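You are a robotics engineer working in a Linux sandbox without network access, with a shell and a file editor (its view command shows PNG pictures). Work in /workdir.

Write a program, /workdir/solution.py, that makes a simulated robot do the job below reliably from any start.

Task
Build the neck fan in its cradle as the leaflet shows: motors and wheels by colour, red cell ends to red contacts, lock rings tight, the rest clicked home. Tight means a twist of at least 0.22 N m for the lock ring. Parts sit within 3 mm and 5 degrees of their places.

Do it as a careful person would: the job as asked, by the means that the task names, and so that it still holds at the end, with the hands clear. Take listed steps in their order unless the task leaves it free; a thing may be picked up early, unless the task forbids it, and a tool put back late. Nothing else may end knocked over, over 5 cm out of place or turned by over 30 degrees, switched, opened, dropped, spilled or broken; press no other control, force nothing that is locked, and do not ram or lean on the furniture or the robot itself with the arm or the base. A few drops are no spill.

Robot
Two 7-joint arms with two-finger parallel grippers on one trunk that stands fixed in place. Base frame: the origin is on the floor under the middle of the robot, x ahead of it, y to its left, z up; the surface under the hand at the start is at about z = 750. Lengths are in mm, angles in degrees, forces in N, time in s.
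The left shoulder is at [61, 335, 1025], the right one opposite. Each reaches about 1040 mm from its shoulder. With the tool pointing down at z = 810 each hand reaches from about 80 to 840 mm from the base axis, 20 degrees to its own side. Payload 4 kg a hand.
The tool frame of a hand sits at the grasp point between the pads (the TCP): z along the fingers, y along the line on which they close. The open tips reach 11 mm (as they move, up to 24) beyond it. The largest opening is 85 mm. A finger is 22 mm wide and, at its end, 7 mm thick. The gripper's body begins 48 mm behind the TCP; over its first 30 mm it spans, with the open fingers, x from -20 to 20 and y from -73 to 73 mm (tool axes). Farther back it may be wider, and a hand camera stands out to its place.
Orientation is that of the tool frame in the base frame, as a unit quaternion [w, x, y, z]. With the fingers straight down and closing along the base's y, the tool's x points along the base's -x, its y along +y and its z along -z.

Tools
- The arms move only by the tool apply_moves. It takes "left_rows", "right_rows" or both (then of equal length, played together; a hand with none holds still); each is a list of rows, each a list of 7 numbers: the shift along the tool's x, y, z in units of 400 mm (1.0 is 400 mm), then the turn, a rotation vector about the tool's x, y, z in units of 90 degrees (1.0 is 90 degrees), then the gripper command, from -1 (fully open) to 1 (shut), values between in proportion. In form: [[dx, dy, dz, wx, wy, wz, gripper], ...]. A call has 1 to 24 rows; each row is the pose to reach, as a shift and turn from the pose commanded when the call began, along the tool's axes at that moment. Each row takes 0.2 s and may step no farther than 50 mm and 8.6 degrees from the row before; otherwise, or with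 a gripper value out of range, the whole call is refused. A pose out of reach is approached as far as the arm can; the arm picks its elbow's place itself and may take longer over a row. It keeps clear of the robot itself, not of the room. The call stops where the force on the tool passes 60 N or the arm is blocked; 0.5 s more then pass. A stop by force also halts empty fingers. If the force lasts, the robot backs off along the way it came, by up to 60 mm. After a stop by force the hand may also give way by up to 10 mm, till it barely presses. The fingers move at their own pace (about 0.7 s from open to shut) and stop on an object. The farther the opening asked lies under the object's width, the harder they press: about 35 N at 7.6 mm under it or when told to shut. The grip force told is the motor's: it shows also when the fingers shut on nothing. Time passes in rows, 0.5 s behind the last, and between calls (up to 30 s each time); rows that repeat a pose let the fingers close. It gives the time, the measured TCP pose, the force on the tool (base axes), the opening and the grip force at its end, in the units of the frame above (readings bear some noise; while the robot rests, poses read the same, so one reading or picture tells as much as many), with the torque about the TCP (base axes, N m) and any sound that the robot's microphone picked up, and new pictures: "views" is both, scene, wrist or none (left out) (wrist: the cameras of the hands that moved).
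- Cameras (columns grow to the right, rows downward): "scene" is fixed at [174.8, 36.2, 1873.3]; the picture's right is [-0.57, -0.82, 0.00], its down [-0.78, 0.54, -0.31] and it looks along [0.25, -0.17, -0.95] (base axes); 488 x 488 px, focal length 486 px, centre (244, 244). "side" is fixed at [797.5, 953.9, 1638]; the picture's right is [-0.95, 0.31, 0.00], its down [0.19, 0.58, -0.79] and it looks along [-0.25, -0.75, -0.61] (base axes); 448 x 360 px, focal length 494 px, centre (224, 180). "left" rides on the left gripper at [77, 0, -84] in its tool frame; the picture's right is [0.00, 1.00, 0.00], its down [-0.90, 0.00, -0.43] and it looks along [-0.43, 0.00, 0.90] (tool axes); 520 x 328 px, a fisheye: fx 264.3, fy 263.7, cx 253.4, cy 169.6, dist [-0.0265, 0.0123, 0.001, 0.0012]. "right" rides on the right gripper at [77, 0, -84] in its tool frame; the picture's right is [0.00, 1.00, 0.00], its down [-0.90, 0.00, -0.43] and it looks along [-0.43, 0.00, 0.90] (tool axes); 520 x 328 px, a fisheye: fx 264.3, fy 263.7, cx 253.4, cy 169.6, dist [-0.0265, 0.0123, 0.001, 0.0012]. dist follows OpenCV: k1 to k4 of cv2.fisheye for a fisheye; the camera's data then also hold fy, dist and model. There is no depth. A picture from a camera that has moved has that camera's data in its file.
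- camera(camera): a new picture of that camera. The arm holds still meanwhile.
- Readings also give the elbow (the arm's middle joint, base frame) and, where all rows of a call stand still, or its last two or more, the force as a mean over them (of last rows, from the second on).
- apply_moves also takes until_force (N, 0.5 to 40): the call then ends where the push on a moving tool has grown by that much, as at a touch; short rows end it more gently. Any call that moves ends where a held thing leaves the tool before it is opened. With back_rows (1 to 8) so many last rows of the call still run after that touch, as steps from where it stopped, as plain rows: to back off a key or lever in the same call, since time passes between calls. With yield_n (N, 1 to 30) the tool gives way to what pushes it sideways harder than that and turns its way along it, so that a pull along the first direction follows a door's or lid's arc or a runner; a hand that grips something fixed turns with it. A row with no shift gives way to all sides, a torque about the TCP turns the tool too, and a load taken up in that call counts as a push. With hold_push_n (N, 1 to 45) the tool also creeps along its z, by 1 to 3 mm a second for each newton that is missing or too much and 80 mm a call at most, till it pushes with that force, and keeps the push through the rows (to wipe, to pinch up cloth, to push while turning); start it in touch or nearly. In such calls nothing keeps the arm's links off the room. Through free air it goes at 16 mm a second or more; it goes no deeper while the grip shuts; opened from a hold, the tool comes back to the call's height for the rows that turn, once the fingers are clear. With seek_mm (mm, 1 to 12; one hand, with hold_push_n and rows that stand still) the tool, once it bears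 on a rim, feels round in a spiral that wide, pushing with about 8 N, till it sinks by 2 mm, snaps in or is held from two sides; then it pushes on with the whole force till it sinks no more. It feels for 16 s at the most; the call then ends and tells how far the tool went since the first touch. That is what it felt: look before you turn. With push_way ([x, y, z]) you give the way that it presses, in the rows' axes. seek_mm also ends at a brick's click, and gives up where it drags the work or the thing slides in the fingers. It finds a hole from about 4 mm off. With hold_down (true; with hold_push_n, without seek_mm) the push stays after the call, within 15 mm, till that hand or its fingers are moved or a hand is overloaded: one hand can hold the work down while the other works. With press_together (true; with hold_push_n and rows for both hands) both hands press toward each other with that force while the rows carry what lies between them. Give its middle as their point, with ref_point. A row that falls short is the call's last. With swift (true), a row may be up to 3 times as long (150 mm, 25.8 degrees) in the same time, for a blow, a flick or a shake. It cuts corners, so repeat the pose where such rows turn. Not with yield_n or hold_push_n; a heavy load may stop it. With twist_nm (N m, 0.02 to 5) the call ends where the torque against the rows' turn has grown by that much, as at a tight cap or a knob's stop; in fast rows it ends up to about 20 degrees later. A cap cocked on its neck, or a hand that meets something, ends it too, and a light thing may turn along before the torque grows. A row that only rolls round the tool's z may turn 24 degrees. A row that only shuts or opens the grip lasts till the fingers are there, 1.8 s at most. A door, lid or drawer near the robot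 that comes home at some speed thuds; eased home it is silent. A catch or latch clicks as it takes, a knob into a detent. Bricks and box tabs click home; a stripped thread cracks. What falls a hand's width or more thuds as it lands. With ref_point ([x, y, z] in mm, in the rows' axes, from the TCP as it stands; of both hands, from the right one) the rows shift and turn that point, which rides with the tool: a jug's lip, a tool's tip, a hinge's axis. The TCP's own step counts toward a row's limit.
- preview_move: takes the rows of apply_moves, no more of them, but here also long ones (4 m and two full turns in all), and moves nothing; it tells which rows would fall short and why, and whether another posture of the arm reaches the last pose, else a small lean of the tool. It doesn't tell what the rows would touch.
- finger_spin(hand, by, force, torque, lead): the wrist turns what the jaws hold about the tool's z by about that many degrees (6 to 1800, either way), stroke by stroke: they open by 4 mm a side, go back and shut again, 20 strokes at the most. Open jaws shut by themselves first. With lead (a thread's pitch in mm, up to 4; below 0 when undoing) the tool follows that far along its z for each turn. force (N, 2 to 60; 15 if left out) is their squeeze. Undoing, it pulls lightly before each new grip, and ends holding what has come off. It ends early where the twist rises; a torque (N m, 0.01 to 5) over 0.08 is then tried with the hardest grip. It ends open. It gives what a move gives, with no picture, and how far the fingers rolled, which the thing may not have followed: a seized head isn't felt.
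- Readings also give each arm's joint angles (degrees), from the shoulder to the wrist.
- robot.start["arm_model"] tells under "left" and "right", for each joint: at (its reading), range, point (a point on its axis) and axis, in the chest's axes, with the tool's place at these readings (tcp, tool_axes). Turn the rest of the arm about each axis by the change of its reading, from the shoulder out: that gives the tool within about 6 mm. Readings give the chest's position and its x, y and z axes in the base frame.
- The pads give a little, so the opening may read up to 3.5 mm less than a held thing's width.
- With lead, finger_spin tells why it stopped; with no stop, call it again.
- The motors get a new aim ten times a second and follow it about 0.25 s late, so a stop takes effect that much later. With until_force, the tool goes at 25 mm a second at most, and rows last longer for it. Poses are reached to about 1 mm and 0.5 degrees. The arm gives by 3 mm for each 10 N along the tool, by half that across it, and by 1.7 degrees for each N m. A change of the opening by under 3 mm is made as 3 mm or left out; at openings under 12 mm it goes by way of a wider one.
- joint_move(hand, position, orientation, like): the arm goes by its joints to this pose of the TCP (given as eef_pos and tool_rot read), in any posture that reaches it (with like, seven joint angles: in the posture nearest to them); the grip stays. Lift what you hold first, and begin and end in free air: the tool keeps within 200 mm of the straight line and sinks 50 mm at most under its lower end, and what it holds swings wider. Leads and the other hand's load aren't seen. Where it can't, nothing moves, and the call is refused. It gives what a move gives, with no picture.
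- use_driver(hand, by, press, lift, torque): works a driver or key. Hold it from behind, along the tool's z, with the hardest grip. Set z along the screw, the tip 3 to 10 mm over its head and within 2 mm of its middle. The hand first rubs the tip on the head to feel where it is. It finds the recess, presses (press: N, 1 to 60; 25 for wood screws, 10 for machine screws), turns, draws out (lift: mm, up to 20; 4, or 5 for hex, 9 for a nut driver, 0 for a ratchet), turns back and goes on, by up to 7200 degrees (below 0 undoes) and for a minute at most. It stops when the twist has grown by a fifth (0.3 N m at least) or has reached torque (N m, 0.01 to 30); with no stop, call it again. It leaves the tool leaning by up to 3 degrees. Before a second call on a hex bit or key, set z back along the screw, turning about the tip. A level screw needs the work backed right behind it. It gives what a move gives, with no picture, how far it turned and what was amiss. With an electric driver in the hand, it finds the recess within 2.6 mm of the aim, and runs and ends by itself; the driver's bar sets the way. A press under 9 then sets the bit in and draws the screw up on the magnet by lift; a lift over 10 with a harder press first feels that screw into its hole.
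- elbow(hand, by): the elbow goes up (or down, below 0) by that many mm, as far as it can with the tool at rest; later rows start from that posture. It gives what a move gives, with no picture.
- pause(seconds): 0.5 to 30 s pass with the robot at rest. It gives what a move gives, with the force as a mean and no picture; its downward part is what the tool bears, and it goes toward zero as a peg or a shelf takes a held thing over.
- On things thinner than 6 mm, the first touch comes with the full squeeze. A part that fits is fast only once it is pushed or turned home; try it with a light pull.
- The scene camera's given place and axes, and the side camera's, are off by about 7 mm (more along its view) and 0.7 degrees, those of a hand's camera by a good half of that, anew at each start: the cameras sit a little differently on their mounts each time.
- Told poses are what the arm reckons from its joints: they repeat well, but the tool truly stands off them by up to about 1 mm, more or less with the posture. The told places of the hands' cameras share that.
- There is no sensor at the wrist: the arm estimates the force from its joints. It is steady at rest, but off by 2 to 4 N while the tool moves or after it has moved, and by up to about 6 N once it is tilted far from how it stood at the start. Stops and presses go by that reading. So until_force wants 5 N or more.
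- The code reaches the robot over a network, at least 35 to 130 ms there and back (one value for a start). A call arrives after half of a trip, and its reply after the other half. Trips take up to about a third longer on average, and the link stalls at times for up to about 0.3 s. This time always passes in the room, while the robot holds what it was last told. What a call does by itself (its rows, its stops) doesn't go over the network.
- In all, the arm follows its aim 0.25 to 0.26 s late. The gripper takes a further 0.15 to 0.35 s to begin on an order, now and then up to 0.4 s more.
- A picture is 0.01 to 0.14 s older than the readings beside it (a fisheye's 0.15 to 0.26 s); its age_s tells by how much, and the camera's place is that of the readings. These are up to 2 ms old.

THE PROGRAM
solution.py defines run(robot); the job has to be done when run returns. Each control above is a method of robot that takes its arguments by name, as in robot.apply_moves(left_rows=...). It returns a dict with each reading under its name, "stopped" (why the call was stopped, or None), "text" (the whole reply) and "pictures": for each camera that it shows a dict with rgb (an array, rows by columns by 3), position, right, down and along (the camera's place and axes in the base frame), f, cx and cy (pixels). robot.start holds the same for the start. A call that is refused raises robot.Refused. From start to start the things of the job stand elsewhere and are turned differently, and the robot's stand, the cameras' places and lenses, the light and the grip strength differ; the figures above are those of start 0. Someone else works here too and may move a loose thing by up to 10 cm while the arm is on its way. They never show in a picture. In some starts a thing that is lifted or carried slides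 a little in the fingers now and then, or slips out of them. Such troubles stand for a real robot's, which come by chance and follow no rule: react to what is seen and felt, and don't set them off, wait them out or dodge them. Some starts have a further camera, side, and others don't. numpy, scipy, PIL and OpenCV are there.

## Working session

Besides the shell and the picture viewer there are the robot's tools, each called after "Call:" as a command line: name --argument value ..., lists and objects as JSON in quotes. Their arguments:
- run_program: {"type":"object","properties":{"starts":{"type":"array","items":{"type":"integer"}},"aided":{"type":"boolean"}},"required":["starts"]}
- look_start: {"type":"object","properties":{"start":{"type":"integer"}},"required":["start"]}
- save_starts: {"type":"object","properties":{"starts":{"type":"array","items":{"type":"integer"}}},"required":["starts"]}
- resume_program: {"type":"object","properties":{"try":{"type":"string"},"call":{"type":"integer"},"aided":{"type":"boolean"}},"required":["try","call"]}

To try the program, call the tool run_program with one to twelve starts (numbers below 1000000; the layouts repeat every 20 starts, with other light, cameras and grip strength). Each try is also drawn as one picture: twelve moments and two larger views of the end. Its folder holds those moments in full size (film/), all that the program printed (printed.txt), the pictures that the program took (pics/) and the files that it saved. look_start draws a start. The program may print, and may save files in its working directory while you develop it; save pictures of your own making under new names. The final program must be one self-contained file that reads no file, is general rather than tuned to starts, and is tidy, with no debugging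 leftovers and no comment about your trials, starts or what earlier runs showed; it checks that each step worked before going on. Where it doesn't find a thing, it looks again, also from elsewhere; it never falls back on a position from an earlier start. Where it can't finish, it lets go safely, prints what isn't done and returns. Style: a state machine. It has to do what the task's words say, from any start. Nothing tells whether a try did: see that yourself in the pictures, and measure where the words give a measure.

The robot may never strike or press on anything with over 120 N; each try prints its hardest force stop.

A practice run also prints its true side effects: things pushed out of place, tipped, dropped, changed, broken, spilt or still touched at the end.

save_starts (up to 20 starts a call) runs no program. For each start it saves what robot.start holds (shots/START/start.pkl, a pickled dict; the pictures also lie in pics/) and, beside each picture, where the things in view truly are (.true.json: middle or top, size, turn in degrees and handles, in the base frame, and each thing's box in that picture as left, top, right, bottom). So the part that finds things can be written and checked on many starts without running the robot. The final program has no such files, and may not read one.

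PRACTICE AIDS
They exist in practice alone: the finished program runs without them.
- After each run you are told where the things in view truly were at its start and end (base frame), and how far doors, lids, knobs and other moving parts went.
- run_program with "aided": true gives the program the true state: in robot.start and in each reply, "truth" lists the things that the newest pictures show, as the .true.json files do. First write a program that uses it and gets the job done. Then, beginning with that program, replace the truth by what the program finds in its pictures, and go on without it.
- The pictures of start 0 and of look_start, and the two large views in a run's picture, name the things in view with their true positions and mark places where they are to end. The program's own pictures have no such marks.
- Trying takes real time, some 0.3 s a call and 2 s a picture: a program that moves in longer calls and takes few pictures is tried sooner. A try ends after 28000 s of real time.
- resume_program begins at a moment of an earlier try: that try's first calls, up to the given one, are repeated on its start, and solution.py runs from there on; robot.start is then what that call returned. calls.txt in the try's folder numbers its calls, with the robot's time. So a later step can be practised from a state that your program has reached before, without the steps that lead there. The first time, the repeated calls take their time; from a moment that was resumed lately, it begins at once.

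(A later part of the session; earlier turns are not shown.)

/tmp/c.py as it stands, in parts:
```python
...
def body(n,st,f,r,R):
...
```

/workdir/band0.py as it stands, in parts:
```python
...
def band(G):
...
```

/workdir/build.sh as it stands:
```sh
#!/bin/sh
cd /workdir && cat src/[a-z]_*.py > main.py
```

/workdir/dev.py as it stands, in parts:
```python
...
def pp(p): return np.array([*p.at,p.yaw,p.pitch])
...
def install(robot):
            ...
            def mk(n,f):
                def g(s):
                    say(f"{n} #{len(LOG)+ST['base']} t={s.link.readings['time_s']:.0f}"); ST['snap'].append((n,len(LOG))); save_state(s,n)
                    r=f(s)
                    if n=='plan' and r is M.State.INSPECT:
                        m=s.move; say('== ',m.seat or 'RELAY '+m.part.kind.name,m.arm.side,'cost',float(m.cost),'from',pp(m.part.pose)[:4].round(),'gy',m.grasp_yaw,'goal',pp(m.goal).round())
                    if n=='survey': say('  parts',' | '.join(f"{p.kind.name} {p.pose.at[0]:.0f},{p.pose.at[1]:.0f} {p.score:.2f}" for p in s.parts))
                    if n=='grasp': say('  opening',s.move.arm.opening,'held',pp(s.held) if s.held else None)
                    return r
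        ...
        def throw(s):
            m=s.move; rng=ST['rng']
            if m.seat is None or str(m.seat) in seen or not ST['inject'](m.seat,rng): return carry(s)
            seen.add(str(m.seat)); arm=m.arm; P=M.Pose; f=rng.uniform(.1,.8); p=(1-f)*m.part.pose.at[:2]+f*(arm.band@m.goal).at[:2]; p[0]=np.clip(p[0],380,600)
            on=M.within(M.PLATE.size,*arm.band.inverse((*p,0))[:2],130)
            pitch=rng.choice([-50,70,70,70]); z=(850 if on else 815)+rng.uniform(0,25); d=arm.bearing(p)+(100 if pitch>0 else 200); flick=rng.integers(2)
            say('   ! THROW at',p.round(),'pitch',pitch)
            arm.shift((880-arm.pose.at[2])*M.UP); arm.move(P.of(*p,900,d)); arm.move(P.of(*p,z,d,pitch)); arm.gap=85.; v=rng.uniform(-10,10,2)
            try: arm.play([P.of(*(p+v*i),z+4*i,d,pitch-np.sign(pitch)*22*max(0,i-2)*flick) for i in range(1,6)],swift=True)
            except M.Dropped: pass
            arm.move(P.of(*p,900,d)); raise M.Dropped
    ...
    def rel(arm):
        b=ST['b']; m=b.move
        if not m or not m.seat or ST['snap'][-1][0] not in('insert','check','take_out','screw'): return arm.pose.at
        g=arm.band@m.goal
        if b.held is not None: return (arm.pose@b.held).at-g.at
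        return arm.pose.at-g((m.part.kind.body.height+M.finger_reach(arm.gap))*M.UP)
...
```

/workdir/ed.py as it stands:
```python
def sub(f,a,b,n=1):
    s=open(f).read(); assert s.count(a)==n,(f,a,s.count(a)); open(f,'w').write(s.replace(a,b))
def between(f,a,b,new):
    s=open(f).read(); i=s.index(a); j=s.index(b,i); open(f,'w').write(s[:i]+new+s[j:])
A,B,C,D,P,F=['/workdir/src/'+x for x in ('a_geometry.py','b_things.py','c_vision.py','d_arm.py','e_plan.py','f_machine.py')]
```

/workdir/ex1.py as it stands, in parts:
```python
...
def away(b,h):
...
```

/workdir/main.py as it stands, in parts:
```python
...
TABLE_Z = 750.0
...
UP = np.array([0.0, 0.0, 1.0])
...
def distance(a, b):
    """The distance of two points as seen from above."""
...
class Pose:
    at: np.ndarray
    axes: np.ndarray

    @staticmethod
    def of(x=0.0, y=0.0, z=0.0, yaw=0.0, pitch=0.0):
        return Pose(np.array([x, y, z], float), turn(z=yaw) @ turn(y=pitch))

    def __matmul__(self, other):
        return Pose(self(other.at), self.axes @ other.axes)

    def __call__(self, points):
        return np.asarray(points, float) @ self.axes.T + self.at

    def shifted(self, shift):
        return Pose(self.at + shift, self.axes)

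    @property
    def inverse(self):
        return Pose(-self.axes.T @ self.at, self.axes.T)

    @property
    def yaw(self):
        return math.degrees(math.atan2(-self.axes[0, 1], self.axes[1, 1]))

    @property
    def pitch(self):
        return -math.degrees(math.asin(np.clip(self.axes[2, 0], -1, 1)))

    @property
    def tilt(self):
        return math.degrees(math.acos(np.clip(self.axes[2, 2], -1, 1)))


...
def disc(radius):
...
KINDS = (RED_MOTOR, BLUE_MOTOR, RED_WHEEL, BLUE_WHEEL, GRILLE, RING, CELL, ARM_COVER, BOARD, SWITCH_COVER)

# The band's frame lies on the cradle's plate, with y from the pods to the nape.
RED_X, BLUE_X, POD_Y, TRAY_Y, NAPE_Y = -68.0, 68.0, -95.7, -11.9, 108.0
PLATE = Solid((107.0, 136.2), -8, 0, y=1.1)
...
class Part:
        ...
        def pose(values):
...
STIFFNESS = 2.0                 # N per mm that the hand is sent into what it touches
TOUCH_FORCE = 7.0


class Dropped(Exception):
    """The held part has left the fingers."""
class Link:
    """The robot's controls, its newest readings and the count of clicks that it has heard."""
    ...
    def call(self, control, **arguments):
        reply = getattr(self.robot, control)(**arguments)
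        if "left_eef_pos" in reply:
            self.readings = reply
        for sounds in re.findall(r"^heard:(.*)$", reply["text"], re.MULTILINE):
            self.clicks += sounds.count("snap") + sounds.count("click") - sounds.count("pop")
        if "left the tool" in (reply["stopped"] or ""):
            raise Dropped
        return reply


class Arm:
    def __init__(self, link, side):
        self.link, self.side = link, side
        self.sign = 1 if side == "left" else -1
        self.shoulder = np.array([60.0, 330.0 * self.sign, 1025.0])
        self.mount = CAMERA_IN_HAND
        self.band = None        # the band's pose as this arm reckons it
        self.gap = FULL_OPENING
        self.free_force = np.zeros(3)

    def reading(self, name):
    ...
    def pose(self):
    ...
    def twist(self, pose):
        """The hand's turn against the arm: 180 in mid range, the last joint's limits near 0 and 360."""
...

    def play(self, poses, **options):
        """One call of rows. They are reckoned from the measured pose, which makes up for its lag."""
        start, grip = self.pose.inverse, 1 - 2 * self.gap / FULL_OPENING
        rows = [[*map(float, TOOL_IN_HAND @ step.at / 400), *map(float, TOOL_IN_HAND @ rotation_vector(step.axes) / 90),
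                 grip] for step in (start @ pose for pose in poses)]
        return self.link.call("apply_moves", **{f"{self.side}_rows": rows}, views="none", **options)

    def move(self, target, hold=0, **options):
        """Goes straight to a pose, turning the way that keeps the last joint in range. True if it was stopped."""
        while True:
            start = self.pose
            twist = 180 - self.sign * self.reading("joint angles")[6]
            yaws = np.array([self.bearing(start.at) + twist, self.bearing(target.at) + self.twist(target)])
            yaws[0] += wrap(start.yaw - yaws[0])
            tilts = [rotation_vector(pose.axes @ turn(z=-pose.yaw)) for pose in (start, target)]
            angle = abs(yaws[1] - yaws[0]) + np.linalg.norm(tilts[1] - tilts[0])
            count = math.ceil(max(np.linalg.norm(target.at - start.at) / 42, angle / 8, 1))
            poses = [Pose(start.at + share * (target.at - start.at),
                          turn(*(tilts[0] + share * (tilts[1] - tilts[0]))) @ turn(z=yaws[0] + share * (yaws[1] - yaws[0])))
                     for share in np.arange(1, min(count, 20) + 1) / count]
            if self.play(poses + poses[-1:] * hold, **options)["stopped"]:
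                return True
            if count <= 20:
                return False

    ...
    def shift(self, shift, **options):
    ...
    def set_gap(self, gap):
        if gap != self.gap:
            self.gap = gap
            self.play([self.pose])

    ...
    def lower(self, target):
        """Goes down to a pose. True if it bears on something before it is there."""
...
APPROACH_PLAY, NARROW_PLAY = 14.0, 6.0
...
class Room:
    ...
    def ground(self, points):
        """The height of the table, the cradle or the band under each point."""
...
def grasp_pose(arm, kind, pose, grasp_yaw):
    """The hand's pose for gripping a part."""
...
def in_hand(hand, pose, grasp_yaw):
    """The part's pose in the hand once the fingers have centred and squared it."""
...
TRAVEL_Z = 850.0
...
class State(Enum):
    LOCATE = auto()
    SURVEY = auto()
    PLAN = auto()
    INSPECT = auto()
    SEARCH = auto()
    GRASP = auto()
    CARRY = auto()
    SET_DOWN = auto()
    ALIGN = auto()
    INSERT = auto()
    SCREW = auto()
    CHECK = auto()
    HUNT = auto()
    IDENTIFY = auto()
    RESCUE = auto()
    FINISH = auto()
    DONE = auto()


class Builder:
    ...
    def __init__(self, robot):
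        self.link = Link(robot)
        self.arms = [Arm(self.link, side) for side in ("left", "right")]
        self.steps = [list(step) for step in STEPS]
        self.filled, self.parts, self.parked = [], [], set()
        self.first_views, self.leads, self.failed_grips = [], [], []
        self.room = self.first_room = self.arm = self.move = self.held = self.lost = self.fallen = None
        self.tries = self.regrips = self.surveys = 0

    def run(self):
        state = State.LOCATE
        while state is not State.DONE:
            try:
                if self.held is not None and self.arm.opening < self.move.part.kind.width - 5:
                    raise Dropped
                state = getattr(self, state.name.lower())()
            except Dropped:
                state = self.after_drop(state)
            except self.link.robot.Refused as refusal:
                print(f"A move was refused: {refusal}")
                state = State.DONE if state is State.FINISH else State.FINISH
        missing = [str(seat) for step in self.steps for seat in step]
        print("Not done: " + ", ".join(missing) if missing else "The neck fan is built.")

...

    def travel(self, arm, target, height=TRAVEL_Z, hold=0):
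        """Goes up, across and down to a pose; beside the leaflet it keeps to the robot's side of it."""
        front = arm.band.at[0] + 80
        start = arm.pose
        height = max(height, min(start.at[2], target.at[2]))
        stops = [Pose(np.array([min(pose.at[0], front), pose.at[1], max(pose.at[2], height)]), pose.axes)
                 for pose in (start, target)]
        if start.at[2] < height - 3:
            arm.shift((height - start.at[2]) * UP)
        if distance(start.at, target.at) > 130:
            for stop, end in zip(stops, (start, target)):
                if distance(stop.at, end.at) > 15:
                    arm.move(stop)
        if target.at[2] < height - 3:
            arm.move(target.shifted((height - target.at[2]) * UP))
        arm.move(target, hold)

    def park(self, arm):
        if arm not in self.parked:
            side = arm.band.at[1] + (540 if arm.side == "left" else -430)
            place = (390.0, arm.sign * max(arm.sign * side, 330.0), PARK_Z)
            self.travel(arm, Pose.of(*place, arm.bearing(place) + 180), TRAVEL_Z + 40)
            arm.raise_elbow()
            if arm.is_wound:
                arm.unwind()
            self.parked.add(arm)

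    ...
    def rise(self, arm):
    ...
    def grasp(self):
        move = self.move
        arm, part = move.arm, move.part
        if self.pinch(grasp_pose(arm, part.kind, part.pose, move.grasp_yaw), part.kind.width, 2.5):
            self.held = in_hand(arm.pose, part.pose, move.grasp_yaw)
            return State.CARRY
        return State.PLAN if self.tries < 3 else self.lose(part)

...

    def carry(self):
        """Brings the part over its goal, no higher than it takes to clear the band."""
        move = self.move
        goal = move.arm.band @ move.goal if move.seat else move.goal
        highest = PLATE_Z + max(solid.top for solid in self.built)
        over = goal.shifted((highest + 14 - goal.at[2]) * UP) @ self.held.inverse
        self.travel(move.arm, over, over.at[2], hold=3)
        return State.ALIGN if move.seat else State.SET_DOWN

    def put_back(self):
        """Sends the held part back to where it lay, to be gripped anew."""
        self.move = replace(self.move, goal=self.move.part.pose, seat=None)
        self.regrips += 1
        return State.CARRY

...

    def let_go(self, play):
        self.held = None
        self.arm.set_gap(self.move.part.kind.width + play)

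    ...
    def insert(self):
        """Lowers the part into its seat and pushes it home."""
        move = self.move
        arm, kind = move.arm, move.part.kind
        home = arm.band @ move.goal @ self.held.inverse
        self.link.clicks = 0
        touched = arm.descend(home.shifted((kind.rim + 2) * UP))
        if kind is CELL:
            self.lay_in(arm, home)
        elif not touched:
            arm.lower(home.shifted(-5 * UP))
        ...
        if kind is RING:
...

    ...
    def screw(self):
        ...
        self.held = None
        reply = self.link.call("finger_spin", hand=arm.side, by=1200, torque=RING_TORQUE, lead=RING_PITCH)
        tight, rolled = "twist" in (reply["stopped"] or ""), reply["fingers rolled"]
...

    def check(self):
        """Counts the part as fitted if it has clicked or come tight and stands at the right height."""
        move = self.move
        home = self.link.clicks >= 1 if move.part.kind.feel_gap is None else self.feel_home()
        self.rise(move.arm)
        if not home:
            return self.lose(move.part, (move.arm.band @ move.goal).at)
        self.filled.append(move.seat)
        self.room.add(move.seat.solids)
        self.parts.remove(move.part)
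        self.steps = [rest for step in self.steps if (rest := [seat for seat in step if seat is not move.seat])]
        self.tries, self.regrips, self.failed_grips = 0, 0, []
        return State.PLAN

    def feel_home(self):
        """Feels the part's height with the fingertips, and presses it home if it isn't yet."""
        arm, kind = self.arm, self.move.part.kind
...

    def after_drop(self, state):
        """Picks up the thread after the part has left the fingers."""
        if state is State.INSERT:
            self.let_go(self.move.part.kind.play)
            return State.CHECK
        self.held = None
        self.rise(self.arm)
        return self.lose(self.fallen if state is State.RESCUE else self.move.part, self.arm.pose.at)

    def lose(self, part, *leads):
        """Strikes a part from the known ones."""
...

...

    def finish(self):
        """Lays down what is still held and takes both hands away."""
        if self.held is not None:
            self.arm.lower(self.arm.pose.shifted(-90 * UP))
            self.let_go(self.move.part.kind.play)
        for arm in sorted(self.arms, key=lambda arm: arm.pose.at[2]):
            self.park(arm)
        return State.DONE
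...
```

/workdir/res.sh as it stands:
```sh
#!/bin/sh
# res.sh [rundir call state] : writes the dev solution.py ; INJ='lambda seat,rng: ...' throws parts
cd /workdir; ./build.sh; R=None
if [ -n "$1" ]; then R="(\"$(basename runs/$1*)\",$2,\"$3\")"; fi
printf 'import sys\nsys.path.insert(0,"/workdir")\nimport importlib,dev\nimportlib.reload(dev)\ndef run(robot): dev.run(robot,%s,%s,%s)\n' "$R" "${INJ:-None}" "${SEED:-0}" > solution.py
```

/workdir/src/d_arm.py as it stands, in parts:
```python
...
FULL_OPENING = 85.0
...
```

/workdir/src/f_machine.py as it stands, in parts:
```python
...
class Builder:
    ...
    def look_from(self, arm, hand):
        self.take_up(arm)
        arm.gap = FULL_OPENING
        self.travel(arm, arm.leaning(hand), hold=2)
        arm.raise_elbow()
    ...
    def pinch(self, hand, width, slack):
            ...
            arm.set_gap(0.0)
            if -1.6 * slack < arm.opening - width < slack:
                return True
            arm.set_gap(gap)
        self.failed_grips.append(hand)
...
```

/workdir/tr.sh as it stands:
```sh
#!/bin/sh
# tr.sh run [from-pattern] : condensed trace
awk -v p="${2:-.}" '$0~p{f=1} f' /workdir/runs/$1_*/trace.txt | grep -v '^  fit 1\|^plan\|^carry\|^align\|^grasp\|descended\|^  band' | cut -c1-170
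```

```bash
cd /workdir; ./tr.sh 035_start52 2>/dev/null | head -1; awk '/== +lock ring/{f=1} f' runs/035_start52/trace.txt | grep -v '^  fit 1\|^plan\|descended' | head -40 | cut -c1-190; echo ......; awk '/== +cell/{f=1} f' runs/035_start56/trace.txt | grep -v '^  fit 1\|^plan\|descended' | head -22 | cut -c1-190; python drops.py 035 | cut -c1-170
```

```text
==  lock ring (blue side) right cost 1.29 from [595.0, -336.0, 750.0, -0.0] gy 180.0 goal [68.0, -96.0, 21.0, 60.0, -0.0]
inspect #221 t=247
  fit 2 [595.69, -335.32, 750.0, 0.0, -0.0] q 0.67 TRUE [595.0, -335.0, 758.0] y14.0 t0 z[750.0, 766.0]
grasp #225 t=252
  opening 57.70 held [0.06, 0.0, -24.2, -180.0, -0.11]
carry #228 t=255
align #230 t=259
  held fit moved [0.38, 0.31, 0.0] q 0.56 TRUE moved [1.0, 0.5, -0.1] tilt 0
  band [550.44, -29.77, 0.03] 
insert #231 t=259
    touch [0.44, 0.33, 4.0]
screw #237 t=265
     #238 fingers rolled: 706.0 stopped: the twist at the wrist rose to the torque asked for
check #239 t=324
     #244 stopped in row 1 (right hand): the held thing left the tool; the commanded pose is now the measured one
hunt #245 t=331
  leads [[618.0, -125.0], [596.0, -335.0]]
identify #272 t=359
  lie at [618.0, -125.0] 3 floors [750.0, 758.0, 766.0, 774.0, 798.0] -> [618.4, -125.0, 786.4] tilt 1 q 0.51 col 1.00 TRUE [618.0, -125.0, 787.0] y61.0 t0 z[779.0, 795.0]
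  lie at [596.0, -335.0] 3 floors [750.0] -> [592.0, -338.8, 779.0] tilt 89 q 0.00 col 0.00 TRUE [618.0, -125.0, 787.0] y61.0 t0 z[779.0, 795.0]
rescue #284 t=396
  pinch True width 57.80 opening 58.50 at [618.0, -125.0, 800.0, -165.0, -0.0] tilt 1 risk 0.00
  way right cost 10.43 grip [618.0, -125.0, 800.0, -165.0, -0.0] release [368.0, -16.0, 750.0, -134.0, -0.0] tilt 0
    touch [368.1, -15.2, 792.2]
hunt #299 t=424
  leads [[553.0, -28.0], [296.0, 53.0], [238.0, -41.0], [180.0, 59.0], [368.0, -16.0]]
identify #326 t=452
  lie at [553.0, -28.0] 3 floors [750.0, 758.0] -> [551.1, -47.4, 767.2] tilt 7 q 0.11 col 1.00 TRUE [367.0, -17.0, 779.0] y92.0 t0 z[771.0, 787.0]
  lie at [296.0, 53.0] 3 floors [750.0] -> [303.0, 46.5, 782.2] tilt 89 q 0.37 col 0.01 TRUE [367.0, -17.0, 779.0] y92.0 t0 z[771.0, 787.0]
     #348 right hand out of reach, approached as far as the arm can: row 1
  lie at [238.0, -41.0] 3 floors [750.0] -> [242.6, -39.3, 786.7] tilt 102 q 0.31 col 0.16 TRUE [367.0, -17.0, 779.0] y92.0 t0 z[771.0, 787.0]
  lie at [180.0, 59.0] 3 floors [750.0] -> [175.1, 50.9, 779.5] tilt 95 q 0.26 col 0.56 TRUE [367.0, -17.0, 779.0] y92.0 t0 z[771.0, 787.0]
  lie at [368.0, -16.0] 3 floors [750.0] -> [365.7, -16.9, 758.0] tilt 3 q 0.44 col 0.77 TRUE [367.0, -17.0, 779.0] y92.0 t0 z[771.0, 787.0]
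rescue #363 t=539
  pinch True width 57.78 opening 58.80 at [365.0, -17.0, 773.0, 89.0, -0.0] tilt 3 risk 0.00
  way left cost 10.91 grip [365.0, -17.0, 773.0, 89.0, -0.0] release [440.0, 110.0, 750.0, 150.0, -0.0] tilt 0
    touch [440.3, 109.9, 784.0]
hunt #378 t=570
  leads [[552.0, -28.0], [344.0, 42.0], [440.0, 110.0]]
identify #403 t=595
......
==  cell (red side) right cost 1.21 from [595.0, -154.0, 750.0, -165.0] gy 0.00 goal [-68.0, -12.0, 5.0, -90.0, -0.0]
inspect #285 t=474
  fit 2 [594.46, -155.58, 754.0, -168.2, -0.0] q 0.92 TRUE [595.0, -156.0, 763.0] y-78.0 t0 z[754.0, 772.0]
grasp #289 t=479
  opening 17.90 held [0.19, 0.0, -31.1, -0.0, 0.14]
carry #292 t=483
align #294 t=487
  held fit moved [-0.13, 0.18, -3.9] q 0.90 TRUE moved [-0.1, 0.9, -3.5] tilt 9
carry #295 t=487
set_down #297 t=491
    touch [594.6, -155.6, 789.1]
==  cell (red side) right cost 1.21 from [594.0, -156.0, 754.0, -168.0] gy 0.00 goal [-68.0, -12.0, 5.0, -90.0, -0.0]
inspect #302 t=499
  fit 2 [594.88, -154.19, 754.0, -168.13, -0.0] q 0.93 TRUE [595.0, -154.0, 763.0] y-78.0 t0 z[754.0, 772.0]
grasp #306 t=502
  opening 17.90 held [-0.45, 0.0, -30.8, -0.0, 0.31]
carry #309 t=506
     #311 stopped in row 5 (right hand): the held thing left the tool; the commanded pose is now the measured one
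hunt #312 t=509
  leads [[565.0, -85.0], [533.0, -98.0], [594.0, -157.0], [544.0, -58.0]]
identify #339 t=539
  lie at [565.0, -85.0] 3 floors [750.0, 758.0] -> [559.2, -86.1, 759.4] tilt 2 q 0.85 col 0.78 TRUE [560.0, -87.0, 759.0] y-65.0 t89 z[750.0, 768.0]
035_start50 switch board (nape carry row 5/14 step 30 [538. 408. 850.] -> [543. 278. 851.] [539.0, 331.0, 764.0] 0
035_start52 lock ring (blue si check row 1/1 step 2 [ 619. -126.  818.] -> [ 618. -125.  817.] [618.0, -125.0, 787.0] 0
035_start54 cell (red side) ri carry row 2/2 step 32 [649.  95. 782.] -> [649.  96. 847.] [653.0, 101.0, 759.0] 15
035_start56 cell (red side) ri carry row 5/13 step 24 [ 594. -155.  845.] -> [544. -58. 845.] [560.0, -87.0, 759.0] 89
035_start56 cell (red side) ri rescue row 5/6 step 36 [546. -92. 865.] -> [407. -25. 864.] [595.0, 286.0, 763.0] 0
035_start57 blue wheel (blue s carry row 9/12 step 42 [370. 107. 848.] -> [ 591. -144.  846.] [531.0, -94.0, 769.0] 180
035_start57 switch board (nape carry row 5/8 step 33 [458. 170. 851.] -> [546.  35. 850.] [505.0, 83.0, 764.0] 0
```

```bash
cd /workdir && python calls.py runs/035_start52 236 246 | cut -c1-200; awk '/== +cell/{f=1} f' runs/035_start56/trace.txt | grep -v '^  fit 1\|^plan\|descended' | sed -n 23,40p | cut -c1-190; python calls.py runs/035_start56 351 362 | cut -c1-200
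```

```text
rescue #345 t=548
  pinch True width 18.08 opening 17.90 at [545.0, -93.0, 776.0, -155.0, -0.0] tilt 0 risk 0.00
  way right cost 10.76 grip [545.0, -93.0, 776.0, -155.0, -0.0] release [350.0, 2.0, 750.0, -131.0, -0.0] tilt 0
     #353 stopped in row 5 (right hand): the held thing left the tool; the commanded pose is now the measured one
hunt #354 t=569
     #355 heard: thud
  leads [[594.0, -157.0], [407.0, -26.0], [559.0, -86.0]]
identify #381 t=602
  lie at [594.0, -157.0] 3 floors [750.0] -> [600.1, -156.0, 760.2] tilt 5 q 0.31 col 0.00 TRUE [595.0, 286.0, 763.0] y-66.0 t0 z[754.0, 772.0]
  lie at [407.0, -26.0] 3 floors [750.0] -> [436.8, -28.1, 758.9] tilt 2 q 0.08 col 0.00 TRUE [595.0, 286.0, 763.0] y-66.0 t0 z[754.0, 772.0]
     #403 right hand out of reach, approached as far as the arm can: row 1
  lie at [559.0, -86.0] 3 floors [750.0, 758.0] -> [556.4, -73.4, 758.3] tilt 0 q 0.03 col 0.00 TRUE [595.0, 286.0, 763.0] y-66.0 t0 z[754.0, 772.0]
survey #404 t=648
     #420 left hand out of reach, approached as far as the arm can: row 1
  parts cell 594,285 1.00 | arm cover 372,387 1.00 | arm cover 412,-256 0.99 | switch board 321,213 1.00 | switch cover 564,-357 1.00
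hunt #432 t=686
  leads [[594.0, -157.0]]
identify #458 t=723Traceback (most recent call last):
  File "/workdir/calls.py", line 2, in <module>
    d=glob.glob('/workdir/runs/'+sys.argv[1]+'*')[0]; s,L=pickle.load(open(d+'/log.pkl','rb')); base=int(sys.argv[4]) if len(sys.argv)>4 else 0
      ~~~~~~~~~~~~~~~~~~~~~~~~~~~~~~~~~~~~~~~~~~~^^^
IndexError: list index out of range
Traceback (most recent call last):
  File "/workdir/calls.py", line 2, in <module>
    d=glob.glob('/workdir/runs/'+sys.argv[1]+'*')[0]; s,L=pickle.load(open(d+'/log.pkl','rb')); base=int(sys.argv[4]) if len(sys.argv)>4 else 0
      ~~~~~~~~~~~~~~~~~~~~~~~~~~~~~~~~~~~~~~~~~~~^^^
IndexError: list index out of range
```

```bash
cd /workdir && python calls.py 035_start52 236 246 | cut -c1-200;  python calls.py 035_start56 349 355 | cut -c1-200; python calls.py 035_start56 308 312 | cut -c1-200
```

```text
236 apply_ r right=1 [618.9, -124.5, 807.5] o 57.7 g 30.2 F [0.4, 0.6, 5.2] 
237 apply_ r right=1 [618.9, -124.5, 807.5] o 57.7 g 31.0 F [1.0, 1.0, 4.1] 
238 finger r by=1200 torqu=0.45 lead=2.5 [618.2, -125.8, 805.2] o 72.5 g 0.0 F [1.6, 2.2, 1.4] the twist at the wrist rose to the torque ask
239 apply_ r right=1 [618.2, -125.8, 805.2] o 68.5 g 0.1 F [1.5, 2.2, 1.3] 
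240 apply_ r right=1 [618.2, -125.8, 831.8] o 68.5 g 0.1 F [0.5, 1.6, 1.3] 
241 apply_ r right=1 [618.7, -125.7, 832.2] o 48.5 g 0.0 F [1.8, 1.5, 2.1] 
242 apply_ r right=1 [618.2, -125.7, 827.2] o 48.5 g 0.0 F [1.4, 0.0, 1.7] 
243 apply_ r right=1 until=7.0 [618.7, -125.9, 817.5] o 42.9 g 12.8 F [1.6, 0.8, 2.2] stopped in row 1 (right hand): the force on t
244 apply_ r right=1 [618.5, -124.9, 816.9] o 47.7 g 0.0 F [0.9, 0.7, 1.8] stopped in row 1 (right hand): the held thing
245 apply_ r right=2 [618.4, -124.8, 859.9] o 47.7 g 0.0 F [1.1, 1.1, 2.3] 
246 apply_ r right=1 [618.8, -125.1, 889.8] o 47.7 g 0.0 F [1.8, 0.0, 0.0] 
349 apply_ r right=1 until=7.0 [545.4, -93.1, 776.7] o 32.0 g 0.0 F [0.4, 0.7, -0.2] 
350 apply_ r right=1 [545.4, -93.1, 776.9] o 17.9 g 27.0 F [0.3, 0.6, -0.1] 
351 apply_ r right=2 [545.1, -92.8, 850.2] o 17.9 g 0.1 F [-1.2, -0.1, -2.0] 
352 apply_ r right=1 [545.5, -92.2, 864.8] o 17.9 g 26.5 F [-0.8, 1.1, -1.5] 
353 apply_ r right=6 [406.7, -25.3, 864.2] o 0.0 g 22.1 F [-2.6, 0.4, -1.2] stopped in row 5 (right hand): the held thing
354 apply_ r right=1 [407.0, -25.6, 864.3] o 0.0 g 21.5 F [-3.0, 0.5, -1.2] 
355 apply_ r right=1 [406.4, -25.2, 889.9] o 0.0 g 22.1 F [0.1, 1.0, -2.4]  heard: thud
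308 apply_ r right=1 until=7.0 [594.6, -154.4, 784.5] o 32.0 g 0.1 F [0.3, -1.1, -0.4] 
309 apply_ r right=1 [594.7, -154.7, 784.8] o 17.9 g 26.8 F [0.6, -1.3, 0.1] 
310 apply_ r right=2 [593.9, -154.9, 844.9] o 17.9 g 26.6 F [-0.8, 0.3, -3.0] 
311 apply_ r right=13 [543.9, -57.7, 844.6] o 0.0 g 20.0 F [0.7, 0.4, -0.7] stopped in row 5 (right hand): the held thing
312 apply_ r right=1 [544.4, -57.5, 860.4] o 0.0 g 20.2 F [1.2, -0.3, -0.3] 
```

```bash
cd /workdir
cat > solution.py <<'E'
import sys
sys.path.insert(0,"/workdir")
import importlib,numpy as np,main as M
from main import Pose,UP
def run(robot):
    link=M.Link(robot); arm=M.Arm(link,'left'); R=M.Arm(link,'right'); R.move(Pose.of(390,-450,1000,160))
    def cell(p):
        for cam in ('scene','left'):
            r=link.call('camera',camera=cam); t=r['truth']; t=t['things'] if isinstance(t,dict) else t
            c=[x for x in t if x['name']=='battery cell' and abs(x['centre'][0]-620)+abs(x['centre'][1]+274)>15]
            if c: return c[0],r.get('time_s',link.readings['time_s'])
        return None,0
    for v,h in ((10,35),(10,65),(20,65),(4,65),(4,35),(20,35),(36,65)):
        c,_=cell(0)
        if c is None or c['centre'][2]<700: print('lost',c); return
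        p=c['centre']; yaw=c['yaw']-90 if c['tilt']<45 or c['tilt']>135 else None
        yaw=c['yaw']-90 if not hasattr(run,'x') else 180
        run.x=1
        if abs(arm.twist(Pose.of(*p,yaw))-180)>90: yaw+=180
        hand=M.grasp_pose(arm,M.CELL,Pose.of(p[0],p[1],750,yaw),0)
        arm.gap=45.; arm.move(hand.shifted(90*UP)); arm.lower(hand); arm.set_gap(0.)
        if arm.opening<15: print('missed',c); return
        arm.shift(80*UP); s=Pose.of(245,90,hand.at[2]+h,180); arm.move(s.shifted(40*UP)); arm.move(s,hold=3)
        n=int(min(12,250/v)); k=2
        rows=[[0,-v*(i+1)/400,0,0,0,0,1. if i<k else 1-2*24/85] for i in range(n)]
        r=robot.apply_moves(left_rows=rows,views='none'); link.readings=r; arm.gap=24.; t0=r['time_s']; out=[]
        for dt in (0,.5,.5,1,3):
            if dt: link.call('pause',seconds=dt)
            c,t=cell(0); out.append((round(link.readings['time_s']-t0,1),c and c['centre'][:2]))
        print('v',v*5,'h',h,'hand',arm.pose.at.round(),out,c and (c['yaw'],c['tilt']))
        arm.shift(60*UP)
E
```

```text
(no output)
```

Call:
run_program --starts '[45]' --aided true

```text
start 45: the program ran to its end; ended at 165 s after 129 calls; force stops 0; side effects: none; picture: runs/036_start45/film.png
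truly, at the start (base frame, mm): intake grille middle [287.0, -307.0, 759.0], turned -52.0 degrees; intake grille middle [366.0, 253.0, 759.0], turned -63.0 degrees; red motor middle [412.0, -271.0, 761.0], turned 55.0 degrees; blue motor middle [376.0, 186.0, 761.0], turned -110.0 degrees; red blower wheel middle [367.0, -176.0, 761.0], turned -96.0 degrees; blue blower wheel middle [514.0, 294.0, 761.0], turned -10.0 degrees; lock ring middle [540.0, -384.0, 758.0], turned 0.0 degrees; lock ring middle [544.0, 403.0, 758.0], turned 45.0 degrees; battery cell middle [620.0, -274.0, 759.0], turned -89.0 degrees; battery cell middle [633.0, 161.0, 759.0], turned 139.0 degrees; arm cover middle [689.0, -387.0, 759.0], turned 97.0 degrees; arm cover middle [354.0, 1.0, 759.0], turned -77.0 degrees; switch board middle [312.0, 358.0, 764.0], turned -68.0 degrees; switch cover middle [382.0, -443.0, 759.0], turned -82.0 degrees; cell rest middle [560.0, 165.0, 754.0], turned 0.0 degrees; cell rest middle [560.0, -215.0, 754.0], turned 0.0 degrees
truly, at the end (base frame, mm): intake grille middle [287.0, -307.0, 759.0], turned -52.0 degrees; intake grille middle [366.0, 253.0, 759.0], turned -63.0 degrees; red motor middle [412.0, -271.0, 761.0], turned 55.0 degrees; blue motor middle [376.0, 186.0, 761.0], turned -110.0 degrees; red blower wheel middle [367.0, -176.0, 761.0], turned -96.0 degrees; blue blower wheel middle [514.0, 294.0, 761.0], turned -10.0 degrees; lock ring middle [540.0, -384.0, 758.0], turned 0.0 degrees; lock ring middle [544.0, 403.0, 758.0], turned 45.0 degrees; battery cell middle [620.0, -274.0, 759.0], turned -89.0 degrees; battery cell middle [246.0, 323.0, 759.0], turned -90.0 degrees; arm cover middle [689.0, -387.0, 759.0], turned 97.0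 degrees; arm cover middle [354.0, 1.0, 759.0], turned -77.0 degrees; switch board middle [312.0, 358.0, 764.0], turned -68.0 degrees; switch cover middle [382.0, -443.0, 759.0], turned -82.0 degrees; cell rest middle [560.0, 165.0, 754.0], turned 0.0 degrees; cell rest middle [560.0, -215.0, 754.0], turned 0.0 degrees
v 50 h 35 hand [246. 210. 815.] [(0.0, [246.0, 120.0]), (1.1, [246.0, 120.0]), (2.3, [246.0, 120.0]), (3.9, [246.0, 120.0]), (7.5, [246.0, 120.0])] (94.0, 116)
v 50 h 65 hand [245. 209. 844.] [(0.0, [250.0, 130.0]), (1.1, [250.0, 130.0]), (2.2, [250.0, 130.0]), (3.8, [250.0, 130.0]), (7.5, [250.0, 130.0])] (-87.0, 83)
v 100 h 65 hand [247. 280. 845.] [(0.0, [245.0, 166.0]), (1.1, [245.0, 166.0]), (2.2, [245.0, 166.0]), (3.8, [245.0, 166.0]), (7.4, [245.0, 166.0])] (-90.0, 9)
v 20 h 65 hand [246. 138. 845.] [(0.0, [245.0, 104.0]), (1.2, [245.0, 104.0]), (2.3, [245.0, 104.0]), (3.9, [245.0, 104.0]), (7.5, [245.0, 104.0])] (-90.0, 50)
v 20 h 35 hand [245. 138. 815.] [(0.0, [248.0, 129.0]), (1.1, [248.0, 129.0]), (2.2, [248.0, 129.0]), (3.8, [248.0, 129.0]), (7.4, [248.0, 129.0])] (-90.0, 84)
v 100 h 35 hand [246. 230. 816.] [(0.0, [247.0, 160.0]), (1.1, [247.0, 160.0]), (2.2, [247.0, 160.0]), (3.8, [247.0, 160.0]), (7.4, [247.0, 160.0])] (-90.0, 80)
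v 180 h 65 hand [247. 282. 846.] [(0.0, [246.0, 316.0]), (1.2, [246.0, 323.0]), (2.3, [246.0, 323.0]), (3.9, [246.0, 323.0]), (7.5, [246.0, 323.0])] (-90.0, 14)
```

```bash
cd /workdir
python - <<'E'
from ed import *
sub(D,'''        if "left the tool" in (reply["stopped"] or ""):
            raise Dropped
        return reply
''','''        return reply
''')
sub(D,'''        self.gap = FULL_OPENING
        self.free_force''','''        self.gap = FULL_OPENING
        self.holding = False
        self.free_force''')
sub(D,'''        return self.link.call("apply_moves", **{f"{self.side}_rows": rows}, views="none", **options)
''','''        stopped = self.link.call("apply_moves", **{f"{self.side}_rows": rows}, views="none", **options)["stopped"]
        if self.holding and "left the tool" in (stopped or ""):
            self.holding = False
            raise Dropped
        return stopped is not None
''')
sub(D,'''which makes up for its lag."""''','''which makes up for its lag. True if stopped."""''')
sub(D,'''            count = math.ceil(max(np.linalg.norm(target.at - start.at) / 42, angle / 8, 1))''',
'''            stride, swing = LADEN_PACE if self.holding else EMPTY_PACE
            count = math.ceil(max(np.linalg.norm(target.at - start.at) / stride, angle / swing, 1))''')
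sub(D,'''**options)["stopped"]:
                return True''','''**options):
                return True''')
sub(D,'''TOUCH_FORCE = 7.0
''','''TOUCH_FORCE = 7.0
EMPTY_PACE = (42.0, 8.0)        # mm and degrees in a row
LADEN_PACE = (18.0, 6.0)
''')
sub(D,'''        if gap != self.gap:
            self.gap = gap
''','''        if gap != self.gap:
            self.gap, self.holding = gap, False
''')
sub(F,'''            if -1.6 * slack < arm.opening - width < slack:
                return True
''','''            arm.holding = -1.6 * slack < arm.opening - width < slack
            if arm.holding:
                return True
''')
sub(F,'''        arm.gap = FULL_OPENING
        self.travel''','''        arm.gap, arm.holding = FULL_OPENING, False
        self.travel''')
E
grep -n "holding\|\.gap\b" src/f_machine.py
```

```text
103:        arm.gap, arm.holding = FULL_OPENING, False
309:        arm.gap = part.kind.width + APPROACH_PLAY
343:        arm, gap = self.arm, self.arm.gap
348:            arm.holding = -1.6 * slack < arm.opening - width < slack
349:            if arm.holding:
446:        arm.gap = 0.0
558:        arm.gap = way.opening
```

```bash
cd /workdir && python - <<'E'
from ed import *
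sub(D,'''        if self.holding and "left the tool" in (stopped or ""):''','''        if self.holding and ("left the tool" in (stopped or "") or self.opening < 6):''')
sub(F,"        arm.gap, arm.holding = FULL_OPENING, False\n","        arm.gap = FULL_OPENING\n")
sub(F,'''                if self.held is not None and self.arm.opening < self.move.part.kind.width - 5:
                    raise Dropped
''','')
sub(F,'''    def let_go(self, play):
        self.held = None
''','''    def let_go(self, play):
''')
sub(F,'''        self.held = None
        reply = self.link.call("finger_spin"''','''        reply = self.link.call("finger_spin"''')
between(F,'''    def carry(self):''','''    def put_back(self):''','''    def carry(self):
        """Brings the part over its goal, no higher than it takes to clear what lies on the way."""
        move = self.move
        arm, hull = move.arm, move.part.kind.body.hull
        goal = arm.band @ move.goal if move.seat else move.goal
        way = np.vstack([np.linspace(a[:2], b[:2], 30) for a, b in
                         itertools.pairwise([arm.pose.at, *self.detour(arm, arm.pose.at, goal.at), goal.at])])
        swept = (way[:, None] + disc(np.hypot(hull[:, 0], hull[:, 1]).max() + 12)).reshape(-1, 2)
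        highest = max(self.room.ground(swept).max(), TABLE_Z + TALLEST_PART)
        over = goal.shifted((highest + 14 - goal.at[2]) * UP) @ self.held.inverse
        self.travel(arm, over, over.at[2], hold=3)
        return State.ALIGN if move.seat else State.SET_DOWN

''')
between(F,'''    def travel(self''','''    def park(self''','''    @staticmethod
    def detour(arm, start, end):
        """The corners of a way between two points that keeps to the robot's side of the leaflet."""
        if distance(start, end) < 130:
            return start, end
        return [np.array([min(x, arm.band.at[0] + 80), y, z]) for x, y, z in (start, end)]

    def travel(self, arm, target, height=TRAVEL_Z, hold=0):
        """Goes up, across and down to a pose."""
        start = arm.pose
        height = max(height, min(start.at[2], target.at[2]))
        ends = [pose.shifted(max(height - pose.at[2], 0) * UP) for pose in (start, target)]
        if start.at[2] < height - 3:
            arm.move(ends[0])
        for corner, end in zip(self.detour(arm, ends[0].at, ends[1].at), ends):
            if distance(corner, end.at) > 15:
                arm.move(Pose(corner, end.axes))
        if target.at[2] < height - 3:
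            arm.move(ends[1])
        arm.move(target, hold)

''')
sub(F,'''            self.held = in_hand(arm.pose, part.pose, move.grasp_yaw)
''','''            self.held, self.link.clicks = in_hand(arm.pose, part.pose, move.grasp_yaw), 0
''')
sub(F,'''        self.link.clicks = 0
        touched''','''        touched''')
between(F,'''    def after_drop(self''','''    def lose(self''','''    def after_drop(self, state):
        """Picks up the thread after the part has left the fingers; over its seat it may have fallen in."""
        move, arm = self.move, self.arm
        if state is not State.RESCUE and move.seat and distance(arm.pose.at, (arm.band @ move.goal).at) < 8:
            self.let_go(move.part.kind.play)
            return State.CHECK
        self.rise(arm)
        return self.lose(self.fallen if state is State.RESCUE else move.part, arm.pose.at)

''')
between(F,'''    def finish(self''','''        for arm in sorted(''','''    def finish(self):
        """Lays down what is still held and takes both hands away."""
        for arm in self.arms:
            if arm.holding:
                arm.lower(arm.pose.shifted(-90 * UP))
                arm.set_gap(min(arm.opening + APPROACH_PLAY, FULL_OPENING))
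''')
between(F,'''    def check(self''','''        self.filled.append''','''    def check(self):
        """Counts the part as fitted if it has clicked or come tight and stands at the right height.

        A part that is fast is never taken out again, since the band would come out of its cradle with it.
        """
        move = self.move
        if move.part.kind.feel_gap is None:
            home = self.link.clicks >= 1
        else:
            home = self.feel_home() or (self.link.clicks >= 1 and self.feel_home())
        self.rise(move.arm)
        if not home and self.link.clicks < 1:
            return self.lose(move.part, (move.arm.band @ move.goal).at)
        if not home:
            self.doubtful.append(move.seat)
''')
sub(F,"self.filled, self.parts, self.parked = [], [], set()","self.filled, self.doubtful, self.parts, self.parked = [], [], [], set()")
sub(F,'''        missing = [str(seat) for step in self.steps for seat in step]
''','''        missing = [f"{seat} is fast but not at its height" for seat in self.doubtful]
        missing += [str(seat) for step in self.steps for seat in step]
''')
sub(B,'''
# The band's frame lies''','''TALLEST_PART = max(kind.body.height for kind in KINDS)

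# The band's frame lies''')
s=open('dev.py').read()
s=s.replace("if b.held is not None: return (arm.pose@b.held)","if arm.holding: return (arm.pose@b.held)").replace("pp(s.held) if s.held else None","pp(s.held) if s.move.arm.holding else None").replace("arm.move(P.of(*p,z,d,pitch)); arm.gap=85.;","arm.move(P.of(*p,z,d,pitch)); arm.gap=85.; arm.holding=False;")
open('dev.py','w').write(s)
E
./build.sh; python -c "import main"; sed -n '/def feel_home/,/def after_drop/p' main.py | head -30; python summ.py 035 | grep -v "035_start52\|out of reach" | awk '/^## /{p=($2!="035_start56")} /lie at|hunt|identify|leads/{next} p' | head -70 | cut -c1-150
```

```text
    def feel_home(self):
        """Feels the part's height with the fingertips, and presses it home if it isn't yet."""
        arm, kind = self.arm, self.move.part.kind
        top = (arm.band @ self.move.goal)((kind.body.height + finger_reach(kind.feel_gap)) * UP)
        top = Pose.of(*top, arm.pose.yaw)

        def excess():
            arm.lower(top.shifted(-4 * UP))
            return arm.pose.at[2] - top.at[2]

        arm.shift((top.at[2] + 16 - arm.pose.at[2]) * UP)
        arm.set_gap(kind.feel_gap)
        if arm.opening > kind.feel_gap + 4:
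            self.let_go(kind.play)
            return False
        arm.move(top.shifted(11 * UP))
        proud = excess()
        for radius in (3.5, 4.5, 5.5) if kind is not RING else ():
            if kind.rests + 1.5 < proud < 10:
                arm.stir(radius)
                arm.move(top.shifted((proud + 2) * UP))
                proud = excess()
        if kind.push and (self.link.clicks < 1 or proud > 1.2) and -1.8 < proud < kind.rests + 1.5:
            arm.press(kind.push + 4)
            proud = arm.pose.at[2] - top.at[2]
        return abs(proud) < 1.8 and (self.link.clicks >= 1 or kind is GRILLE or (kind.push and proud < 0.2))

    def after_drop(self, state):
## 035_start45 The neck fan is built. cpu 20.36
 = RELAY blue wheel left cost 3.03 from [514, 295, 750, -0]
    set_down #155 t=187
## 035_start47 The neck fan is built. cpu 21.00
 = intake grille (blue side) right cost 8.13 from [791, -418, 750, -0]
    touch [-1.19, 0.17, 2.0] SEEK [2.4, 1.8, -2.7] stopped in row 3 (right hand): it sank and bears agai
 = cell (blue side) right cost 9.23 from [498, 75, 750, 87]
    held fit moved [-0.22, 0.21, -0.0] q 0.92 TRUE moved [1.6, 0.2, 0.1] tilt 0
## 035_start50 The neck fan is built. cpu 35.17
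 = blue motor (blue side) right cost 6.97 from [449, 189, 750, -0]
    search #86 t=120
 = RELAY blue motor left cost 4.69 from [462, 278, 750, 0]
    set_down #134 t=189
 = blue wheel (blue side) right cost 4.69 from [347, 111, 750, -0]
    held fit moved [0.25, 0.07, 0.0] q 0.87 TRUE moved [1.7, 0.2, -0.2] tilt 0
 = arm cover (red side) left cost 1.47 from [406, 397, 750, 170]
    held fit moved [-0.28, -0.35, -0.0] q 0.82 TRUE moved [1.7, -0.4, -0.5] tilt 1
 = switch board (nape) left cost 2.36 from [539, 408, 750, 80]
    #469 stopped in row 5 (left hand): the held thing left the tool; the commanded pose is now the measured one
 = switch cover (nape) right cost 3.15 from [409, -528, 750, 76]
    touch [0.32, -0.1, 5.3] SEEK [-1.7, -0.8, 0.4] stopped in row 3 (right hand): it sank and bears aga
    set_down #554 t=833
## 035_start51 The neck fan is built. cpu 19.59
 = red motor (red side) right cost 0.47 from [465, -311, 750, -0]
    touch [-0.59, 0.11, 7.2] SEEK [-0.7, 0.2, 0.2] stopped in row 3 (right hand): the held thing left th
 = blue motor (blue side) right cost 2.79 from [479, 165, 750, -0]
    fit 2 [478.48, 164.66, 750.0, -0.0, 0.0] q 0.49 TRUE [478.0, 165.0, 761.0] y-129.0 t0 z[750.0, 771.0]
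 = lock ring (blue side) right cost 1.29 from [595, -336, 750, -0]
    #244 stopped in row 1 (right hand): the held thing left the tool; the commanded pose is now the measured one
    rescue #284 t=396
    rescue #363 t=539
    rescue #425 t=645
    rescue #481 t=739
    rescue #500 t=780
    survey #563 t=889
    survey #629 t=989
    survey #696 t=1089
    survey #763 t=1190
    survey #829 t=1285
    survey #896 t=1392
    survey #962 t=1485
## 035_start53 The neck fan is built. cpu 19.40
## 035_start54 The neck fan is built. cpu 26.45
 = red motor (red side) right cost 0.52 from [401, -199, 750, -0]
    search #54 t=86
 = cell (red side) right cost 7.40 from [650, 96, 750, 173]
    #288 stopped in row 2 (right hand): the held thing left the tool; the commanded pose is now the measured one
 = cell (blue side) right cost 12.75 from [613, -255, 750, 164]
    held fit moved [0.25, 0.12, -1.62] q 0.86 TRUE moved [0.3, 0.2, -2.3] tilt 0
## 035_start55 The neck fan is built. cpu 33.07
 = RELAY blue wheel left cost 1.27 from [452, 272, 750, -0]
    set_down #157 t=193
 = cell (red side) right cost 1.90 from [655, -231, 750, 133]
    rescue #357 t=550
## 035_start57 The neck fan is built. cpu 75.78
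 = blue wheel (blue side) right cost 1.97 from [371, 107, 750, -0]
    #146 stopped in row 9 (right hand): the held thing left the tool; the commanded pose is now the measured one
    rescue #181 t=219
    rescue #231 t=308
 = switch board (nape) left cost 1.80 from [460, 169, 750, 30]
    #539 stopped in row 5 (left hand): the held thing left the tool; the commanded pose is now the measured one
```

```bash
cd /workdir && python - <<'E'
from ed import *
sub(F,"                state = self.after_drop(state)\n","                state = State.RECOVER\n")
sub(F,"    HUNT = auto()\n","    RECOVER = auto()\n    HUNT = auto()\n")
between(F,'''    def after_drop(self''','''    def lose(self''','''    def recover(self):
        """Picks up the thread after a part has left the fingers; over its seat it may have fallen in."""
        move, arm = self.move, self.arm
        if not self.fallen and move.seat and distance(arm.pose.at, (arm.band @ move.goal).at) < 8:
            self.let_go(move.part.kind.play)
            return State.CHECK
        self.rise(arm)
        return self.lose(self.fallen or move.part, arm.pose.at)

''')
sub(F,'''            self.held, self.link.clicks = in_hand(arm.pose, part.pose, move.grasp_yaw), 0
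''','''            self.held = in_hand(arm.pose, part.pose, move.grasp_yaw)
            self.fallen, self.link.clicks = None, 0
''')
E
./build.sh; awk '/== +red motor/{f=1} f' runs/035_start51/trace.txt | head -24 | cut -c1-200; awk '/== +switch cover/{f=1} f' runs/035_start50/trace.txt | grep -v "^plan\|fit 1" | head -34 | cut -c1-200
```

```text
==  red motor (red side) right cost 0.47 from [465.0, -311.0, 750.0, -0.0] gy 180.0 goal [-68.0, -96.0, 11.0, 45.0, -0.0]
inspect #51 t=70
  fit 1 [464.26, -313.52, 750.0, 0.0, 0.0] q 0.60 
  fit 1 [464.02, -313.48, 750.0, 0.0, 0.0] q 0.57 
  fit 2 [464.14, -313.51, 750.0, 0.0, 0.0] q 0.58 TRUE [464.0, -313.0, 761.0] y150.0 t0 z[750.0, 771.0]
grasp #55 t=84
  opening 14.80 held [-0.34, 0.0, -39.0, -180.0, -0.0]
carry #58 t=87
align #60 t=91
  held fit moved [-0.44, 0.07, -0.0] q 0.82 TRUE moved [-0.3, -0.3, -0.5] tilt 1
  band [549.98, -29.75, -0.01] 
insert #61 t=91
    descended err [-0.16, -0.07, -0.6]
    touch [-0.59, 0.11, 7.2]
     #68 the right tool went since the first touch: [-0.7, 0.2, 0.2] stopped in row 3 (right hand): the held thing left the tool; the commanded pose is now the measured one
check #69 t=100
    touch [0.24, -0.16, 1.16]
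     #79 heard: snap
    pushed [-0.06, -0.56, -0.04] load [-2.1, -1.6, 17.8] clicks 1
plan #82 t=111
==  blue motor (blue side) right cost 6.07 from [473.0, 168.0, 750.0, -0.0] gy 225.0 goal [68.0, -96.0, 11.0, -90.0, -0.0]
inspect #82 t=111
  fit 1 [474.14, 165.93, 750.0, 0.0, 0.0] q 0.60 
  fit 1 [474.35, 165.97, 750.0, 0.0, -0.0] q 0.59 
==  switch cover (nape) right cost 3.15 from [409.0, -528.0, 750.0, 76.0] gy 0.00 goal [0.0, 108.0, 14.0, 180.0, -0.0]
inspect #533 t=795
  fit 2 [408.8, -527.95, 750.0, 76.9, -0.0] q 0.98 TRUE [408.0, -529.0, 759.0] y77.0 t0 z[750.0, 769.0]
grasp #539 t=804
  opening 34.00 held [0.64, 0.0, -31.9, -0.0, -0.43]
carry #542 t=808
align #544 t=813
  held fit moved [-0.93, 0.18, -0.0] q 0.52 TRUE moved [-1.4, 0.6, 0.1] tilt 1
  band [549.96, -28.28, 0.07] 
insert #545 t=813
    descended err [0.1, -0.5, 0.6]
    touch [0.32, -0.1, 5.3]
     #552 the right tool went since the first touch: [-1.7, -0.8, 0.4] stopped in row 3 (right hand): it sank and bears again, or is held from two sides; the commanded pose is now t
    pushed [-0.94, -0.56, 5.62] load [1.2, 0.7, -0.6] clicks 0
    seek done
carry #552 t=828
set_down #554 t=833
    touch [409.5, -527.2, 785.6]
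==  switch cover (nape) right cost 3.11 from [409.0, -528.0, 750.0, 77.0] gy 0.00 goal [0.0, 108.0, 14.0, 180.0, -0.0]
inspect #559 t=841
  fit 2 [409.32, -527.34, 750.0, 76.85, -0.0] q 0.99 TRUE [409.0, -528.0, 759.0] y77.0 t0 z[750.0, 769.0]
grasp #563 t=844
  opening 34.00 held [0.19, 0.0, -32.5, -0.0, -0.14]
carry #566 t=848
align #568 t=854
  held fit moved [-0.31, -0.02, -0.0] q 0.56 TRUE moved [-0.4, 1.1, 0.1] tilt 0
  band [549.53, -28.47, 0.22] 
insert #569 t=854
    descended err [0.48, -0.41, -0.2]
    touch [0.37, 0.52, 1.2]
     #581 heard: snap
    pushed [0.6, 0.52, 0.1] load [-3.9, -0.5, 19.7] clicks 1
check #585 t=869
    touch [0.18, -0.33, 0.48]
```

```bash
cd /workdir && INJ='lambda seat,rng: rng.random()<(0.08 if "cell" in str(seat) else 0.17)' SEED=5 ./res.sh
```

```text
(no output)
```

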